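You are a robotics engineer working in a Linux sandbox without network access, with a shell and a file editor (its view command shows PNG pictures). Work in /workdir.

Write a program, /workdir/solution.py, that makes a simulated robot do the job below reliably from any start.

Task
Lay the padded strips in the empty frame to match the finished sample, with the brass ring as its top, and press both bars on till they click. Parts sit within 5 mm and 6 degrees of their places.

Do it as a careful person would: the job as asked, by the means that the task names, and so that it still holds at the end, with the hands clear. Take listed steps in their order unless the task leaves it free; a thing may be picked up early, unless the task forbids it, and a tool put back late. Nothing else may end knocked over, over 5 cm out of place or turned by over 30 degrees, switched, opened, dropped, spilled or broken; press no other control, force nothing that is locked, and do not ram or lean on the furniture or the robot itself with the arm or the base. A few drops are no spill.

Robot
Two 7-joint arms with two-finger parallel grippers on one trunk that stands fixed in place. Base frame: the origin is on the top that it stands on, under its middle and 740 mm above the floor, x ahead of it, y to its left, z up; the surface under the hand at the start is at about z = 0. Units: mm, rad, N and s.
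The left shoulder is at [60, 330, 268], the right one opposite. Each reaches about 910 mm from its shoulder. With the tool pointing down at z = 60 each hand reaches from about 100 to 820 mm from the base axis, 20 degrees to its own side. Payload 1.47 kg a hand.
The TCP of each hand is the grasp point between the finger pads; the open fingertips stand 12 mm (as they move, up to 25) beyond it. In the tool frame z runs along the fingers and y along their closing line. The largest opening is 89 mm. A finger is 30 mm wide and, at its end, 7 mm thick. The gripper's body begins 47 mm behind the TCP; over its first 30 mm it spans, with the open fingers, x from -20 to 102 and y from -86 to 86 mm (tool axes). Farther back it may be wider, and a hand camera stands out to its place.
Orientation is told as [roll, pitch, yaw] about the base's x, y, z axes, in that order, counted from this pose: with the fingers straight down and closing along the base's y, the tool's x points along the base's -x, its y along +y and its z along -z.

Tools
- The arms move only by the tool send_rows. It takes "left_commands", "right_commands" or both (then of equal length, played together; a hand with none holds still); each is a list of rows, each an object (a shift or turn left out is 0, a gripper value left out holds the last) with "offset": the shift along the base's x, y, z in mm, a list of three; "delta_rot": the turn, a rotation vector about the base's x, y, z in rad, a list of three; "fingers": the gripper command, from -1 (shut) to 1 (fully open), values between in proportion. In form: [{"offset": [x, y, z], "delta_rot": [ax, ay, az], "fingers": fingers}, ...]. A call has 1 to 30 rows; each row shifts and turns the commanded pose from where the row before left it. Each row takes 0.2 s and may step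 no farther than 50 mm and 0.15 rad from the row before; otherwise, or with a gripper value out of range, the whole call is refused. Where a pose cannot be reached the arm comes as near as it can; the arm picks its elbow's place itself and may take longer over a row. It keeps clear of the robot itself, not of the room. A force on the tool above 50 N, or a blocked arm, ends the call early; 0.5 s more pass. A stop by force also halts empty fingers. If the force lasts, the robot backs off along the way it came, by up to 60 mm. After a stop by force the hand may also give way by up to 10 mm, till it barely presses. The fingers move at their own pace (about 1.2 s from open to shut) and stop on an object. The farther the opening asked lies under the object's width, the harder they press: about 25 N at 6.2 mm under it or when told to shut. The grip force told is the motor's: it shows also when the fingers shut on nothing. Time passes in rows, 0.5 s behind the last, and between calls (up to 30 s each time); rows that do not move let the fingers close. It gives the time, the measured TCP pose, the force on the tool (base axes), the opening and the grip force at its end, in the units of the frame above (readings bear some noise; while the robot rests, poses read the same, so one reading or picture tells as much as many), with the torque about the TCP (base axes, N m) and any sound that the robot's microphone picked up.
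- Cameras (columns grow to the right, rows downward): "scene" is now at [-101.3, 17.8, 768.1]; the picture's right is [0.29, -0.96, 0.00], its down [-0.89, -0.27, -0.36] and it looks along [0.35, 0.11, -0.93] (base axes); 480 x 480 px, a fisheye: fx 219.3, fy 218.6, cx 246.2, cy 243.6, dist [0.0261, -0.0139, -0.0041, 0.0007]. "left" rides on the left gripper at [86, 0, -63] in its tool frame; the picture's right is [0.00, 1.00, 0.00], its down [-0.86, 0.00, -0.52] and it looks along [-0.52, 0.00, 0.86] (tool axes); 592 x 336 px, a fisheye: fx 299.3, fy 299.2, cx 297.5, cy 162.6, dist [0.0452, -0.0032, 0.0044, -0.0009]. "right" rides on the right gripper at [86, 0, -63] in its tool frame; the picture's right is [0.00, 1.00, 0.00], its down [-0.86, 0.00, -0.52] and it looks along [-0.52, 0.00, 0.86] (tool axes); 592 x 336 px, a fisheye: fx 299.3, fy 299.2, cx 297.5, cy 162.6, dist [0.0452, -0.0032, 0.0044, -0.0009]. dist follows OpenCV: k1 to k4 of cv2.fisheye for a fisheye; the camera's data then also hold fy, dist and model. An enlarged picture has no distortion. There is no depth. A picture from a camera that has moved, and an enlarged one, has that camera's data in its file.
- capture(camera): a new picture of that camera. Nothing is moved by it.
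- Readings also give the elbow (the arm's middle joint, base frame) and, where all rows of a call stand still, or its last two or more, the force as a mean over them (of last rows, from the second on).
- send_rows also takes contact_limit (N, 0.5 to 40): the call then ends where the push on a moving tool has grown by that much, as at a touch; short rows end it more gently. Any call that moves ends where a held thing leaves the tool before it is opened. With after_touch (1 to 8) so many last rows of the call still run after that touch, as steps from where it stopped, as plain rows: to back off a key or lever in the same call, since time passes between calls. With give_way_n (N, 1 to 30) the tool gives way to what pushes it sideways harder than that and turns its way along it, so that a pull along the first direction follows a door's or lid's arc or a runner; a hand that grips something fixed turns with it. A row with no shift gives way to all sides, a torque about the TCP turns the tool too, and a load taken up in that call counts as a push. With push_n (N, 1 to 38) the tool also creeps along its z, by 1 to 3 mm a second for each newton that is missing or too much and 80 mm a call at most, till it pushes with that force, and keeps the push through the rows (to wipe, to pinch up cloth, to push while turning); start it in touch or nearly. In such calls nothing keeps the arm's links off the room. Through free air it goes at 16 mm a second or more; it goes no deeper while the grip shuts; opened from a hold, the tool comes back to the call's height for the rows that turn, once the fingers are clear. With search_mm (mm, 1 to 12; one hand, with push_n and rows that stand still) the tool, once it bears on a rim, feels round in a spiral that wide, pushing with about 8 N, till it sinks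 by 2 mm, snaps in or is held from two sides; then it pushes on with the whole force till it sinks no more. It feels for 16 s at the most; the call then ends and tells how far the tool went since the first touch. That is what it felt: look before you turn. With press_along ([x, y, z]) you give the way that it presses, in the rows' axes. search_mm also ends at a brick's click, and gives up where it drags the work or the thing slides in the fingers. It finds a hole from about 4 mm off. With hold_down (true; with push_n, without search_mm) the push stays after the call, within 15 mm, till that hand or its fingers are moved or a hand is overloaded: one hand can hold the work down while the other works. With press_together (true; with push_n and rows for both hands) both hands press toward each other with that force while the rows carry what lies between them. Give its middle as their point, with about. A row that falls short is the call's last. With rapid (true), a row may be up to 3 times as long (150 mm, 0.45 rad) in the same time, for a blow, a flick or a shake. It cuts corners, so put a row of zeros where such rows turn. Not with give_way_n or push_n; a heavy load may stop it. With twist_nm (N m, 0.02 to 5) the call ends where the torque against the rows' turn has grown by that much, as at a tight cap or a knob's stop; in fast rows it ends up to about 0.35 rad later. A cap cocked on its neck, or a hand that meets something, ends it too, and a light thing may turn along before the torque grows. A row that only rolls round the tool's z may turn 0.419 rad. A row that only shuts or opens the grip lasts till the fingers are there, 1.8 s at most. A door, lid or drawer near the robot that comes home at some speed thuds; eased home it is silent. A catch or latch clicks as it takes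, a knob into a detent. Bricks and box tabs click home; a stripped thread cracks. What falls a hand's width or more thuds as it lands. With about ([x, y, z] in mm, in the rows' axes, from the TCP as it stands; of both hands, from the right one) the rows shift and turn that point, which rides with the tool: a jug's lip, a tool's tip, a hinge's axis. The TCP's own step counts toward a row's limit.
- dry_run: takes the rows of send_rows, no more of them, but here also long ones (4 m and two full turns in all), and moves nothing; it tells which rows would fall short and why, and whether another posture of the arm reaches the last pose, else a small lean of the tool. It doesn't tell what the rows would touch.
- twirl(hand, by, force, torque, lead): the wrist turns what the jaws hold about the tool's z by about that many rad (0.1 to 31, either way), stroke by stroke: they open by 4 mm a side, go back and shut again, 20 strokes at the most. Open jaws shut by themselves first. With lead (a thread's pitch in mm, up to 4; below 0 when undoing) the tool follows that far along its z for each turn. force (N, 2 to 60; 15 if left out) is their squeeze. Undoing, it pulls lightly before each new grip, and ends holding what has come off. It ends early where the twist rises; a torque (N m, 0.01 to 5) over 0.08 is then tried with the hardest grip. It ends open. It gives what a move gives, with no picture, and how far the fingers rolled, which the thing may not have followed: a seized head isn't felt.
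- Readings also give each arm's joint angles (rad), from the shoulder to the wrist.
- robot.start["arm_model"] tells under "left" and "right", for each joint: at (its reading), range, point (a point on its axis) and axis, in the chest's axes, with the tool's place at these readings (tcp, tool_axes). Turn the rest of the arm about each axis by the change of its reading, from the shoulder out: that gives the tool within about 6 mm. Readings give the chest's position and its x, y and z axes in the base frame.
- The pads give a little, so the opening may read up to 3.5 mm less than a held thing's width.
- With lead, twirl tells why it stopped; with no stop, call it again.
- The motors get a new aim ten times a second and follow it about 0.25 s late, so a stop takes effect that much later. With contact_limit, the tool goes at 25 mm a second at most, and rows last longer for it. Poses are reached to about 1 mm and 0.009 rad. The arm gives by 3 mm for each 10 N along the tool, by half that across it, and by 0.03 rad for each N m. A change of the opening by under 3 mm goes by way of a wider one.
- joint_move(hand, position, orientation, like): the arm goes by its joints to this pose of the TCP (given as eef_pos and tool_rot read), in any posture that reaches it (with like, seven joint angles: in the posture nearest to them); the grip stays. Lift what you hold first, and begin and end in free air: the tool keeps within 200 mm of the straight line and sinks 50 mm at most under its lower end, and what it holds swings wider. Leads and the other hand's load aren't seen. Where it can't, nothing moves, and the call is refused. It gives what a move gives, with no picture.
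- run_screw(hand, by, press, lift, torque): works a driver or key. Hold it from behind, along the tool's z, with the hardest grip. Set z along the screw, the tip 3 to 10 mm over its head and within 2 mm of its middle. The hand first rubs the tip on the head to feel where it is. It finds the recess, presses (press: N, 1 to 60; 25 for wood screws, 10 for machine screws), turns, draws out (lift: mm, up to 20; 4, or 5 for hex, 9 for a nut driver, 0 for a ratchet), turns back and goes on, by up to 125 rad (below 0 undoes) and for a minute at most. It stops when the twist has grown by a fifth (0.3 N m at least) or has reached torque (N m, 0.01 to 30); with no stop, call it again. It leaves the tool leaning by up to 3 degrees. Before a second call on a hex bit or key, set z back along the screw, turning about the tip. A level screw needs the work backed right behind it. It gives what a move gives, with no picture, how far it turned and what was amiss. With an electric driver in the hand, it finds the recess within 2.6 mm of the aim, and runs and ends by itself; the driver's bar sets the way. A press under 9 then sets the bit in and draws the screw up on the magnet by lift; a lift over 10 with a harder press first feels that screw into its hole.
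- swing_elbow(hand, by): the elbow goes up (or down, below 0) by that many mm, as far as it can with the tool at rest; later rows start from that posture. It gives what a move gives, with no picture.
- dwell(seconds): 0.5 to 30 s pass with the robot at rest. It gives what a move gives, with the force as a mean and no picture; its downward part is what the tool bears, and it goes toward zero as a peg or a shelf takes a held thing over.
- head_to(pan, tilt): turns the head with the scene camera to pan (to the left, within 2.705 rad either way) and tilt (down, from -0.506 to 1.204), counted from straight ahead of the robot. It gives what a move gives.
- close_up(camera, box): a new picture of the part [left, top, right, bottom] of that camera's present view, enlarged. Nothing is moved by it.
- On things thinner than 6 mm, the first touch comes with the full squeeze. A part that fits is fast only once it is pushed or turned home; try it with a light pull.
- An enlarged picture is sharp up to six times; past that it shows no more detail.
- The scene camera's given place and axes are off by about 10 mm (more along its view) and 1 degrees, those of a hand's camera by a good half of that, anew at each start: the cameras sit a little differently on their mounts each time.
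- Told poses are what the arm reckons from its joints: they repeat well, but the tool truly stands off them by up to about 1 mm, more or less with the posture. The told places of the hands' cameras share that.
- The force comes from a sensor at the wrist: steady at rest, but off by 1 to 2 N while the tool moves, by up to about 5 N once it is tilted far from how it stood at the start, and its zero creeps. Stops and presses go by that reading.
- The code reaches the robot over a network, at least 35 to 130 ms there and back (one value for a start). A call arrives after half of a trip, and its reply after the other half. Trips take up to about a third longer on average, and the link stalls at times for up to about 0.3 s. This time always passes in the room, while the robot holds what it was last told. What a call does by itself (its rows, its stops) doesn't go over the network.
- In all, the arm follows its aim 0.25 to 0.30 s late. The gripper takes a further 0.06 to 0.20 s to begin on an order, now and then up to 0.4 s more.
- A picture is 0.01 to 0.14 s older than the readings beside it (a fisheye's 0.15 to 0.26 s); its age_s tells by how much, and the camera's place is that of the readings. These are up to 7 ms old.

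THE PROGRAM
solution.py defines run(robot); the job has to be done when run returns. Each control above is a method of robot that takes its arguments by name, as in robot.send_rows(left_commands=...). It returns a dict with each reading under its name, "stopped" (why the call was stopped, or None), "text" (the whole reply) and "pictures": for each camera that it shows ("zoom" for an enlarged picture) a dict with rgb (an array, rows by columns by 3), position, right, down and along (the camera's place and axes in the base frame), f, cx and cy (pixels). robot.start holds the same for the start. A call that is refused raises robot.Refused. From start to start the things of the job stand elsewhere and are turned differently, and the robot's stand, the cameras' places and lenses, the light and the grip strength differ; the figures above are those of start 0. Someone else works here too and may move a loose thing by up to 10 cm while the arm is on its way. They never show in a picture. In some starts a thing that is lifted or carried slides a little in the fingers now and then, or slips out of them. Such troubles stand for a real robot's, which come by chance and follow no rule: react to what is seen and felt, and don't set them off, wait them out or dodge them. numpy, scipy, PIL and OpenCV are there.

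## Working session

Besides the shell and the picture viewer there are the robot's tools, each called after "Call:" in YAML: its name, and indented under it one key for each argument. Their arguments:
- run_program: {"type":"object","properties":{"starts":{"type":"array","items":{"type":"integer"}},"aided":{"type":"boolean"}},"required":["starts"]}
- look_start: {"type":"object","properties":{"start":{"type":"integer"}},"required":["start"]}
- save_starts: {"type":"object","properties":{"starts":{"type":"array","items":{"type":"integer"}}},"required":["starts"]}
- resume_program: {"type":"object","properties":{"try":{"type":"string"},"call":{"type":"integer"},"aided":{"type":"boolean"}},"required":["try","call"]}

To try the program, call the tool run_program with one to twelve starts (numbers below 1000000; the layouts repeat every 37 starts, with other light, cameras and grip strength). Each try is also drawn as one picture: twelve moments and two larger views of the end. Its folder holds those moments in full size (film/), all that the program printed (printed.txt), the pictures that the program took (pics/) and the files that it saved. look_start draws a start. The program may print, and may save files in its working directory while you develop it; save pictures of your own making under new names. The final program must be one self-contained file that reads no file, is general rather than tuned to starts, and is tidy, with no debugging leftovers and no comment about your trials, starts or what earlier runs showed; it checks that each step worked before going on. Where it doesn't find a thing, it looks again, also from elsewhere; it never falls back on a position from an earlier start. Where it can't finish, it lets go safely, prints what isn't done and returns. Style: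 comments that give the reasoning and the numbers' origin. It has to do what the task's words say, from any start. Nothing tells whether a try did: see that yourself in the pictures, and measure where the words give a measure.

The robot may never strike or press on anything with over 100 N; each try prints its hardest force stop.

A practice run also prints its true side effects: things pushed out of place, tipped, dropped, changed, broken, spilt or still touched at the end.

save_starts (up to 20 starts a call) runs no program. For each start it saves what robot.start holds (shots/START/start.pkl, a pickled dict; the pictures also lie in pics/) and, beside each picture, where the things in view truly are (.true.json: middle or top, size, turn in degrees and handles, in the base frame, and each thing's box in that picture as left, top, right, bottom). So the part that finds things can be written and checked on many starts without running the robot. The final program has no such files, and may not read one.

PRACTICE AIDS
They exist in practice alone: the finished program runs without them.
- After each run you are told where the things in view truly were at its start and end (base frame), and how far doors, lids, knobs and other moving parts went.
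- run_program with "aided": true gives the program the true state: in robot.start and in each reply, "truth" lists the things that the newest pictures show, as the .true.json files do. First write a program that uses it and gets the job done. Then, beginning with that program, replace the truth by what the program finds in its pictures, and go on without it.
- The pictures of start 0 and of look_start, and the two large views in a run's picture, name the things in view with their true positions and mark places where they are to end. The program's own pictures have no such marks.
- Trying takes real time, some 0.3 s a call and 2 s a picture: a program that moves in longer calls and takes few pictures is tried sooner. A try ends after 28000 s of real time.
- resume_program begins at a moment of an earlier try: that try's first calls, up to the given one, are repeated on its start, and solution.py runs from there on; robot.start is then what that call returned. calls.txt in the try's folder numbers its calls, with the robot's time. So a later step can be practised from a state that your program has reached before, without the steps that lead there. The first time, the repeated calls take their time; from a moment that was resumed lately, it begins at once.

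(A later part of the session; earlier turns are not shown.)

```bash
cd /workdir && wc -l src/*.py && cat src/a_base.py
```

```text
   215 src/a_base.py
   354 src/b_arm.py
   459 src/c_see.py
   280 src/d_chart.py
  1024 src/e_job.py
    12 src/f_run.py
    86 src/z_debug.py
  2430 total
"""Lays a log-cabin patchwork of padded strips in a frame and presses its two bars on.

Units are mm, rad, N and s; places are in the robot's base frame unless a name says otherwise.

The frame has about a millimetre of play, while the arm stops up to a millimetre off its aim.
So no strip is aimed straight into its slot: each is held by its top edge, lowered a little
off its place, slid against what already lies there, and only then let go.
"""
import copy
import itertools
from dataclasses import dataclass, replace

import cv2
import numpy as np
from scipy.ndimage import gaussian_filter
from scipy.optimize import linear_sum_assignment, minimize
from scipy.sparse.csgraph import dijkstra
from scipy.spatial.transform import Rotation
from scipy.stats import theilslopes

X, Y, Z = np.eye(3)
HANDS = ("left", "right")

# The tool's axes with the fingers straight down and no turn, as the task defines them.
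DOWN = np.diag([-1.0, 1.0, -1.0])


class Trouble(Exception):
    """A step didn't work; the caller looks again and tries another way."""


class Refusal(Trouble):
    """The robot refused a call, so nothing has moved."""


# A picture that shows next to nothing can also leave a fit without anything to go by.
FAILURES = (Trouble, ValueError, IndexError, cv2.error)


# ---------------------------------------------------------------------------- geometry

def turn(axis, angle):
    """The rotation matrix about a unit axis."""
    return cv2.Rodrigues(np.asarray(axis, float) * angle)[0]


def rotvec(R):
    return Rotation.from_matrix(R).as_rotvec()


def unit(v):
    return v / np.linalg.norm(v, axis=-1, keepdims=True)


def wrap(angle):
    return (angle + np.pi) % (2 * np.pi) - np.pi


class Pose:
    """A place p and axes R (as columns)."""

    def __init__(self, p=(0, 0, 0), R=None):
        self.p = np.array(p, float)
        self.R = np.eye(3) if R is None else np.array(R, float)

    @staticmethod
    def flat(x, y, z, yaw):
        return Pose((x, y, z), turn(Z, yaw))

    def __matmul__(self, other):
        return Pose(self(other.p), self.R @ other.R)

    def __call__(self, points):
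        return np.asarray(points, float) @ self.R.T + self.p

    def inv(self):
        return Pose(-self.R.T @ self.p, self.R.T)

    def shifted(self, by):
        return Pose(self.p + by, self.R)

    def nudged(self, six):
        """Shifted along and turned about its own axes."""
        return self @ Pose(six[:3], turn(six[3:], 1.0))

    @property
    def yaw(self):
        return np.arctan2(self.R[1, 0], self.R[0, 0])

    def level(self):
        """At the same place with z straight up; x runs as before, or as y did if x stood upright."""
        along = self.R[:, int(abs(self.R[2, 0]) > 0.7)]
        return Pose.flat(*self.p, np.arctan2(along[1], along[0]))


def box_points(low, high, count=2):
    """A grid through a box; with count 2, its corners."""
    return np.array(list(itertools.product(*np.linspace(low, high, count).T)))


# Directions all round, which stand for a ball's surface.
BALL = unit(box_points((-1, -1, -1), (1, 1, 1), 4))
# The same for the eighth of a ball that rounds a corner.
ROUNDING = unit(np.vstack([np.eye(3), [(1, 1, 1)], *itertools.permutations((0.87, 0.5, 0))]))


def box_distance(points, low, high):
    """Signed distance of points from a box that lies along their axes."""
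    d = np.maximum(np.subtract(low, points), np.subtract(points, high))
    return np.linalg.norm(np.maximum(d, 0), axis=-1) + np.minimum(d.max(-1), 0)


def skin(low, high, radius, count=900):
    """Points all over a rounded box, their normals, and the area that each stands for."""
    size, points, areas = high - low, [], []
    # They are crowded on and toward the ends, as only those tell the place along the box.
    shares, crowding = (4, 1, 1) / size, 0.6 * (size[0] > 60)
    for axis, side in itertools.product(range(3), (0, 1)):
        k = np.arange(int(count * shares[axis] / shares.sum() / 2))
        # Steps of the golden ratio spread any number of points evenly.
        p = np.insert(np.stack([(k + 0.5) / len(k), (k * 0.618034 + 0.3) % 1], 1), axis, side, 1)
        t, pull = np.pi * (2 * p[:, 0] - 1), crowding * (axis > 0)
        p[:, 0] += pull * np.sin(t) / (2 * np.pi)
        points.append(low + p * size)
        areas.append(size.prod() / size[axis] / len(k) * (1 + pull * np.cos(t)))
    points = np.vstack(points)
    core = np.clip(points, low + radius, high - radius)
    normals = unit(points - core)
    areas = np.concatenate(areas) * radius ** 2 / ((points - core) ** 2).sum(1)
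    return [a.astype(np.float32) for a in (core + radius * normals, normals, areas)]


def solve(residuals, x, spread, rounds=3, noise=0.5):
    """Gauss-Newton from x that heeds little what lies far out (Cauchy weights).

    Each unknown is believed to lie within its spread of zero. Errors along an edge go
    together, so all the points count only as much as 40 independent ones would.
    """
    x, spread = np.array(x, float), np.asarray(spread, float)
    for _ in range(rounds):
        r = residuals(x)
        J = np.stack([(residuals(x + step) - r) / 1e-3 for step in np.diag(spread * 1e-3)], 1)
        scale = max(noise, np.median(np.abs(r))) * 2
        w = 40 / len(r) / noise ** 2 / (1 + (r / scale) ** 2)
        x -= spread * np.linalg.solve(J.T * w @ J + np.eye(len(x)), J.T * w @ r + x / spread)
    return x


# ---------------------------------------------------------------------------- the parts

# Sizes measured on the parts; heights count from the table.
WIDE, HIGH, SQUARE = 20.0, 18.0, 32.0   # a strip's width and height; the middle patch's side
PLATE, INSET = 1.5, 2.0                 # its backing's thickness, and how far that stands back
FLOOR, RAIL, TRAY = 6.0, 14.0, 8.0      # the frame's felt, the top of its rails, a tray's top
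INNER, OUTER = 96.6, 112.4              # half the frame's width inside and outside its rails
RING = 126.0                            # from the frame's middle to the ring's
PEG_ALONG, PEG_ACROSS = 82.0, 104.5     # the four pegs, on the ring's rail and the one opposite
PEG = 8.0                               # how far they stand up from the rails
BAR = (225.0, 26.0, 18.0)               # a bar's length, its cap's width, its height
STEM, CAP = 14.4, 6.0                   # the width of a bar's stem and its cap's thickness
CLUTTER = 36.0                          # nothing loose on the table stands higher


class Part:
    """A strip or a bar. Its own x runs along it, its z toward its padded face or cap."""

    def __init__(self, colour, size, slot):
        self.colour, self.size, self.slot = colour, np.array(size, float), slot
        self.half = self.size / 2
        self.is_bar, self.is_square = colour == "brown", bool(size[0] == size[1])
        self.pose = None       # where it was last seen
        self.done = False
        self.mirages = []      # places where a closer look showed something else or nothing
        self.eyes = []         # where the hands' cameras have looked at it from
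        self.searched = 1.0    # for each place, the chance that a search there has missed it
        self.failed = []       # grasps that the arm didn't get into
        self.shoved = []       # where the fingers have gone down to push it
        self.misfits = 0       # how often it didn't go into its place
        self.doubts = 0        # how often a look at it wasn't believed; each makes the next milder
        self.misgrips = 0      # how often in a row the fingers found another width than they should
        self.fell = False      # it may lie any way up
        self.not_up = None     # the axis that a grip showed isn't the upright one
        # Each is a rounded body on a plain foot: the cap on the stem, the pad on the backing.
        x, y, z = self.half
        if self.is_bar:
            self.waist, radius, foot = z - CAP, 1.5, (x - 1, STEM / 2)
        else:
            self.waist, radius, foot = PLATE - z, 3.0, (x - INSET, y - INSET)
        self.foot = box_points((-foot[0], -foot[1], -z), (*foot, self.waist))
        core = box_points((radius - x, radius - y, self.waist + radius), self.half - radius)
        signs = box_points((-1, -1, -1), (1, 1, 1))
        self.body = (core[:, None] + radius * signs[:, None] * ROUNDING).reshape(-1, 3)
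        self.skin = skin(Z * PLATE * (not self.is_bar) - self.half, self.half, radius)

    def __str__(self):
        return "a bar" if self.is_bar else f"the {self.colour} piece of {self.size[0]:.0f} mm"

    def resting(self, x, y, R, ground):
        """Its pose with the axes R when it rests on the ground."""
        return Pose((x, y, ground + self.half @ np.abs(R[2])), R)

    def footprint(self):
        """A level pose where it lies, and half its extent along those axes."""
        level = self.pose.level()
        return level, np.abs(level.R.T @ self.pose.R) @ self.half


def kind(part):
    """White and cream pass into each other with the light; their lengths tell them apart."""
    return "white" if part.colour == "cream" else part.colour


def upright(pose):
    return pose.R[2, 2] > 0.75
```

```bash
cd /workdir && cat src/b_arm.py
```

```text
# ---------------------------------------------------------------------------- the arms

# Straight up, an arm is out of the other's way and hides little from the scene camera.
PARKED = np.array([0.8, -0.1, 0.0, 0.6, 0.0, 0.5, 0.0])

# The links as chains of balls, read off pictures of the arm standing straight up:
# the joint that carries it, from, to (from the shoulder, y toward the other arm) and radius.
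LINKS = [(1, (0, 0, 0), (0, 10, 0), 55), (2, (0, 75, 0), (0, 60, 100), 52),
         (2, (0, 60, 100), (0, 0, 170), 50), (3, (0, 0, 170), (52, 0, 293), 52),
         (4, (52, -70, 293), (-25, -65, 320), 48), (4, (-25, -65, 320), (-25, -30, 430), 46),
         (4, (-25, -30, 430), (-25, 0, 500), 46), (5, (-25, 0, 500), (-25, -10, 635), 45),
         (5, (-25, -10, 635), (-25, -50, 635), 45), (6, (-25, 0, 635), (-101, 0, 635), 45),
         (6, (-101, 0, 635), (-101, 0, 740), 42)]


def chain(a, b, radius):
    """Balls (x, y, z, radius) along a line, no farther apart than their radius."""
    count = int(np.linalg.norm(np.subtract(b, a)) / radius) + 2
    return np.linspace((*a, radius), (*b, radius), count)


# The scene camera's pole, with its foot and the bracket above that.
POLE = np.vstack([chain((0, 0, 5), (0, 0, 30), 48), chain((0, 0, 60), (0, 0, 100), 30),
                  chain((-50, 0, 102), (45, 0, 102), 26), chain((0, 0, 120), (-130, 0, 760), 22)])


NO_LOAD = np.zeros((0, 4))
CAMERA = np.array([86.0, 0, -63])   # a hand camera's place in the tool's axes


def fingertip(opening):
    """How far the tips stand beyond the TCP: each finger swings on a link of 55 mm."""
    return np.sqrt(55 ** 2 - ((opening - 18) / 2) ** 2) - 30.04


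def straight_down(tool):
    """The tool's axes if it pointed straight down with its fingers closing the same way."""
    return turn(Z, np.arctan2(-tool.R[0, 1], tool.R[1, 1])) @ DOWN


def hand_balls(opening):
    """The gripper with its camera as balls in the tool's axes."""
    tip, y = fingertip(opening), opening / 2
    balls = [(0, 0, -75, 35), (0, 0, -110, 40), (88, 0, -68, 18), (55, 0, -85, 20),
             (-38, 0, -90, 20)]
    for s in (1, -1):
        balls += [(x, s * (y + 3.5), tip - 3.5, 3.5) for x in (-11.5, 0, 11.5)]
        balls += [(x, s * (y + 7), tip - 24, 7) for x in (-8, 8)]
        balls += [(0, s * (y + 14), tip - 45, 14), (0, s * (y + 26), -50, 16)]
    return np.array(balls, float)


def in_sight(tool, points):
    """Which points a hand's camera shows well: within its picture and short of the fingers."""
    x, y, z = np.moveaxis(tool.inv()(points) - CAMERA, -1, 0)
    return (-x > 0.03 * z) & (-x < 0.74 * z) & (np.abs(y) < 1.1 * z)


def ball_gaps(a, b):
    """For each set of balls in a, the least gap to any ball in b."""
    apart = np.sqrt(np.maximum((a[..., :3] ** 2).sum(-1)[..., None] + (b[:, :3] ** 2).sum(-1)
                               - 2 * a[..., :3] @ b[:, :3].T, 0))
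    return (apart - a[..., 3:] - b[:, 3]).min((-1, -2))


def box_gaps(balls, boxes):
    """For each set of balls, the least gap to any of the boxes (pose, low, high)."""
    gaps = [(box_distance(pose.inv()(balls[..., :3]), low, high) - balls[..., 3]).min(-1)
            for pose, low, high in boxes]
    return np.min(gaps + [np.full(balls.shape[:-2], 1e3)], 0)


class Arm:
    """One arm: what it can reach, what it would meet, and its moves."""

    def __init__(self, robot, hand, readings, furniture):
        self.robot, self.hand, self.readings, self.furniture = robot, hand, readings, furniture
        model = robot.start["arm_model"][hand]
        chest = Pose(robot.start["chest position"], np.array(robot.start["chest axes"]).T)
        self.limits = np.array(model["range"]).T
        self.points, self.axes = chest(model["point"]), unit(np.array(model["axis"]) @ chest.R.T)
        self.tcp = chest @ Pose(model["tcp"], np.array(model["tool_axes"]).T)
        # The model is told for the start's angles; move it to where all angles are zero.
        R, p = self.links(-np.array([model["at"]]))
        self.points = np.einsum("ijk,ik->ij", R[0, :7], self.points) + p[0, :7]
        self.axes = np.einsum("ijk,ik->ij", R[0, :7], self.axes)
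        self.tcp = Pose(p[0, 7], R[0, 7]) @ self.tcp
        self.shoulder = self.points[0]
        inward = (1, -np.sign(self.shoulder[1]), 1)
        chains = [chain(self.shoulder + np.multiply(a, inward),
                        self.shoulder + np.multiply(b, inward), r) for _, a, b, r in LINKS]
        self.link_balls = np.vstack(chains)
        self.link_of = np.concatenate([[link[0]] * len(c) for link, c in zip(LINKS, chains)])
        self.column = chain((*self.shoulder[:2], 45), self.shoulder, 50)
        self.foot = np.array([(*(self.shoulder * (1, 1, 0) + 50 * turn(Z, a) @ X), 14)
                              for a in np.arange(0, 2 * np.pi, np.pi / 8)])
        self.other = None
        self.mount = np.zeros(6)      # the correction of its camera's told place
        self.tip_error = 0.0          # how much farther its tips reach than the camera says
        self.load = NO_LOAD           # what it carries, as balls in the tool's axes
        self.clicks = 0               # how many the microphone has picked up during its moves
        self.aim = self.pose          # the pose last commanded; rows count from there

    @property
    def pose(self):
        R = Rotation.from_euler("xyz", self.readings[self.hand + "_tool_rot"]).as_matrix()
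        return Pose(self.readings[self.hand + "_eef_pos"], R @ DOWN)

    @property
    def q(self):
        return np.array(self.readings[self.hand + "_joint angles"])

    @property
    def opening(self):
        return float(np.clip(self.readings[self.hand + "_gripper_width"], 0, 89))

    @property
    def force(self):
        return np.array(self.readings[self.hand + "_ft_force"])

    @property
    def parked(self):
        return np.abs(self.q - PARKED)[:6].max() < 0.25

    def links(self, q):
        """How each link is turned and shifted from the zero posture, for many postures."""
        R, p = [np.tile(np.eye(3), (len(q), 1, 1))], [np.zeros((len(q), 3))]
        for point, axis, angle in zip(self.points, self.axes, q.T):
            K, angle = np.cross(np.eye(3), axis), angle[:, None, None]
            step = np.eye(3) + np.sin(angle) * K + (1 - np.cos(angle)) * (K @ K)
            p.append(p[-1] + np.einsum("nij,nj->ni", R[-1], point - step @ point))
            R.append(R[-1] @ step)
        return np.stack(R, 1), np.stack(p, 1)

    def tool_at(self, q):
        R, p = self.links(q[None])
        return Pose(p[0, 7], R[0, 7]) @ self.tcp

    def postures(self, poses):
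        """Joint angles for each pose with the elbow upright, and whether they reach it well."""
        goal_p, goal_R = np.array([t.p for t in poses]), np.array([t.R for t in poses])
        out = goal_p - 200 * goal_R[:, :, 2] - self.shoulder
        bearing = np.arctan2(out[:, 1], out[:, 0])
        yaw = np.arctan2(-goal_R[:, 0, 1], goal_R[:, 1, 1])
        q = np.tile([0, 0.3, 0, 1.8, 0, 1.0, 0], (len(poses), 1))
        q[:, 0], q[:, 6] = np.sign(self.axes[0, 2]) * np.array([bearing,
                                                                wrap(np.pi - yaw + bearing)])
        for _ in range(22):
            R, p = self.links(q)
            tcp = R[:, 7] @ self.tcp.p + p[:, 7]
            twist = np.cross(R[:, 7] @ self.tcp.R, goal_R, axis=1).sum(2) / 2
            error = np.hstack([(goal_p - tcp) / 300, twist])
            axes = np.einsum("nijk,ik->nij", R[:, :7], self.axes)
            levers = tcp[:, None] - np.einsum("nijk,ik->nij", R[:, :7], self.points) - p[:, :7]
            Jt = np.concatenate([np.cross(axes, levers) / 300, axes], 2)
            Jt[:, 2] = 0
            step = (Jt @ np.linalg.solve(Jt.transpose(0, 2, 1) @ Jt + 1e-3 * np.eye(6),
                                         error[..., None]))[..., 0]
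            q += step / np.maximum(np.abs(step).max(1, keepdims=True) / 0.4, 1)
        q[:, 6] = wrap(q[:, 6])
        # Close to a joint's end or with a straight arm, rows make the elbow swing far out.
        room = np.minimum(q - self.limits[0], self.limits[1] - q)
        return q, ((np.abs(error).max(1) < 1e-3) & (room.min(1) > 0.12) & (room[:, 6] > 0.2)
                   & (q[:, 3] > 0.62) & (np.abs(q[:, 4]) < 2))

    def balls(self, q, opening, load=None):
        """The balls of the links and those of the hand with its load, for many postures."""
        R, p = self.links(q)
        hand = np.vstack([hand_balls(opening), self.load if load is None else load])
        links = np.einsum("nijk,ik->nij", R[:, self.link_of], self.link_balls[:, :3])
        in_hand = self.tcp(hand[:, :3]) @ R[:, 7].transpose(0, 2, 1) + p[:, 7:]
        return [np.dstack([centres, np.tile(radii, (len(q), 1))]) for centres, radii in
                ((links + p[:, self.link_of], self.link_balls[:, 3]), (in_hand, hand[:, 3]))]

    def body(self, q=None):
        links, hand = self.balls((self.q if q is None else q)[None], self.opening)
        return np.vstack([self.foot, self.column, links[0], hand[0]])

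    def clearance(self, q, opening, load=None):
        """The gap to the furniture and to the robot itself, with the other arm parked."""
        links, hand = self.balls(q, opening, load)
        moving = np.concatenate([links, hand], 1)
        forearm = np.concatenate([links[:, self.link_of >= 5], hand], 1)
        # The controller keeps a hand up to 31 mm off the arms' columns, by how it is turned.
        column = np.minimum(ball_gaps(forearm, self.column), ball_gaps(moving, self.other.column))
        # The furniture is known from the scene camera only, to about 10 mm.
        return np.min([box_gaps(moving, self.furniture) - 10,
                       column - 31, ball_gaps(hand, self.foot),
                       ball_gaps(moving, np.vstack([POLE, self.other.body(PARKED)])) - 8,
                       (links[..., 2] - links[..., 3]).min(1) - CLUTTER], 0)

    def feasible(self, poses, opening, load=None):
        q, reached = self.postures(poses)
        gaps = np.full(len(q), -1e3)
        if reached.any():
            gaps[reached] = self.clearance(q[reached], opening, load)
        return q, gaps

    def call(self, control, **arguments):
        try:
            reply = getattr(self.robot, control)(**arguments)
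        except self.robot.Refused as why:
            raise Refusal(f"{control} was refused: {why}") from None
        self.readings.update(reply)
        self.clicks += any(line.startswith("heard") and ("snap" in line or "click" in line)
                           for line in reply["text"].splitlines())
        return reply

    def move(self, *poses, opening=None, step=30.0, **options):
        """In straight lines through the poses, step mm a row; the fingers move meanwhile."""
        rows, last = [], self.aim
        for pose in poses:
            shift, twist = pose.p - last.p, rotvec(pose.R @ last.R.T)
            count = int(max(np.linalg.norm(shift) / step, np.linalg.norm(twist) / 0.1)) + 1
            rows += [{"offset": (shift / count).tolist(), "delta_rot": (twist / count).tolist()}
                     for _ in range(count)]
            last = pose
        if opening is not None:
            rows[0]["fingers"] = opening / 44.5 - 1
        reply = self.call("send_rows", **{self.hand + "_commands": rows}, **options)
        strayed = np.linalg.norm(self.pose.p - last.p) > 4
        self.aim = self.pose if reply["stopped"] or strayed else last
        if not options and (reply["stopped"] or strayed):
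            raise Trouble(f"the {self.hand} arm fell short: {reply['stopped']}")
        return reply

    def feel(self, pose, newtons=4.0, step=4.0):
        """Slowly to the pose, stopping at a touch; tells whether it got there freely."""
        reply = self.move(pose, step=step, contact_limit=newtons)
        return not reply["stopped"] and np.linalg.norm(self.pose.p - pose.p) < 3

    def settle(self, pose, within=0.35):
        """The joints stick about a millimetre short of their aim, so it aims past by the miss."""
        rest = self.force
        for _ in range(3):
            shift, twist = pose.p - self.pose.p, rotvec(pose.R @ self.pose.R.T)
            if (max(np.abs(shift).max(), 80 * np.abs(twist).max()) < within
                    or np.linalg.norm(self.force - rest) > 5):
                break
            self.move(Pose(self.aim.p + shift, turn(twist, 1.0) @ self.aim.R))

    def grip(self, opening):
        self.call("send_rows", **{self.hand + "_commands": [{"fingers": opening / 44.5 - 1}]})

    def passable(self, a, b, margin):
        """Whether the joints can go straight from a to b, no nearer to things than at its ends."""
        q = np.linspace(a, b, int(np.abs(b - a).max() / 0.04) + 2)
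        gaps, hand = self.clearance(q, self.opening), self.balls(q, self.opening)[1]
        heights = (hand[..., 2] - hand[..., 3]).min(1)
        R, p = self.links(q)
        tcp = R[:, 7] @ self.tcp.p + p[:, 7]
        # The last two are joint_move's own bounds of 200 and 50 mm, with a margin.
        return (gaps.min() > min(margin, gaps[0], gaps[-1]) - 2
                and heights.min() > min(CLUTTER + 10, heights[0], heights[-1]) - 2
                and np.linalg.norm(tcp - np.linspace(tcp[0], tcp[-1], len(q)), axis=1).max() < 180
                and tcp[:, 2].min() > min(tcp[0, 2], tcp[-1, 2]) - 40)

    def stopovers(self, goal, many):
        """Postures above and beside the straight way to goal, to go round by."""
        straight, nodes = np.linspace(self.q, goal, 3 if many else 5), []
        for q in straight:
            out = (self.tool_at(q).p - self.shoulder) * (1, 1, 0)
            spots = [out, 380 * unit(out)]
            if many:
                # Drawn in or swung aside, a long part has room to turn clear of the easel.
                spots += [270 * unit(out)] + [0.85 * turn(Z, a) @ out for a in (0.3, -0.3)]
            found, reached = self.postures([
                Pose.flat(*(self.shoulder + spot)[:2], z, np.pi + np.arctan2(spot[1], spot[0]))
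                @ Pose(R=DOWN) for spot in spots for z in (125, 210, 360)])
            nodes += [(*posture[:6], wrist) for posture in found[reached]
                      for wrist in (straight[:, 6] if many else q[6:])]
        nodes = np.array([PARKED, *nodes])
        return nodes[self.clearance(nodes, self.opening) > 10]

    def route(self, goal, refused, many, margin):
        """The postures on the quickest free way to goal, or None; low ways are preferred."""
        if not refused and self.passable(self.q, goal, margin):
            return [goal]
        nodes = np.vstack([self.q, goal, self.stopovers(goal, many)])
        heights = np.array([self.tool_at(n).p[2] for n in nodes])
        # Seconds at 0.8 rad/s and one for each stop; a dropped part falls less from a low way.
        cost = np.abs(nodes[:, None] - nodes).max(-1) / 0.8 + 1 + heights / 200
        for leg in refused:
            cost[np.ix_(*(np.abs(nodes - end).max(1) < 0.15 for end in leg))] = np.inf
        checked = set()
        while True:
            total, before = dijkstra(cost, indices=0, return_predecessors=True)
            if np.isinf(total[1]):
                return None
            way = [1]
            while way[0]:
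                way.insert(0, before[way[0]])
            # A blocked way is most often blocked near its ends, so those legs are tried first.
            legs = list(zip(way, way[1:]))
            for leg in legs[-1:] + legs[:-1]:
                if leg not in checked and not self.passable(*nodes[list(leg)], margin):
                    cost[leg] = np.inf
                    break
                checked.add(leg)
            else:
                return list(nodes[way[1:]])

    def joint_move(self, q, pose=None):
        pose = pose or self.tool_at(q)
        rpy = Rotation.from_matrix(pose.R @ DOWN).as_euler("xyz")
        reply = self.call("joint_move", hand=self.hand, position=pose.p.tolist(),
                          orientation=rpy.tolist(), like=q.tolist())
        self.aim = self.pose if reply["stopped"] else pose
        if reply["stopped"]:
            raise Trouble(f"the {self.hand} arm was stopped: {reply['stopped']}")

    def go(self, goal, pose=None):
        """By a free way to the posture goal; round another way where a leg is refused."""
        refused = []
        while True:
            way = (self.route(goal, refused, False, 15) or self.route(goal, refused, True, 15)
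                   or self.route(goal, refused, True, 0))
            if way is None:
                raise Trouble(f"the {self.hand} arm finds no free way")
            try:
                for k, q in enumerate(way, 1):
                    self.joint_move(q, pose if k == len(way) else None)
                return
            except Refusal:
                refused.append((self.q, q))
                note("refused", self.pose, self.tool_at(q), q=self.q * 10, to=q * 10)
                if len(refused) == 3:
                    raise

    def park(self):
        if not self.parked:
            self.go(np.append(PARKED[:6], self.q[6] / 2))

    def travel(self, pose):
        """To the pose through free air, once the other arm is out of the way."""
        self.other.park()
        q, reached = self.postures([pose])
        if not reached[0]:
            raise Trouble(f"the {self.hand} arm can't reach {pose.p.round()}")
        self.go(q[0], pose)

    def look(self):
        """A picture from the hand, without what the fingers and the robot's own body hide."""
        # A picture is up to 0.26 s old, so the arm must have stood still for that long.
        self.call("dwell", seconds=0.5)
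        view = View(self.robot.capture(camera=self.hand)["pictures"][self.hand], self.mount)
        y, tip = self.opening / 2, fingertip(self.opening)
        for s, (x, thick, back) in itertools.product((1, -1), ((16, 9, -1), (16, 19, 16),
                                                               (18, 30, 36), (20, 45, 52))):
            view.block_box(self.pose, (-x, s * (y - 0.5), -45), (x, s * (y + thick), tip - back))
        body = np.vstack([POLE, self.foot, self.column, self.other.foot, self.other.column])
        view.block_balls(body[:, :3], body[:, 3])
        return view
```

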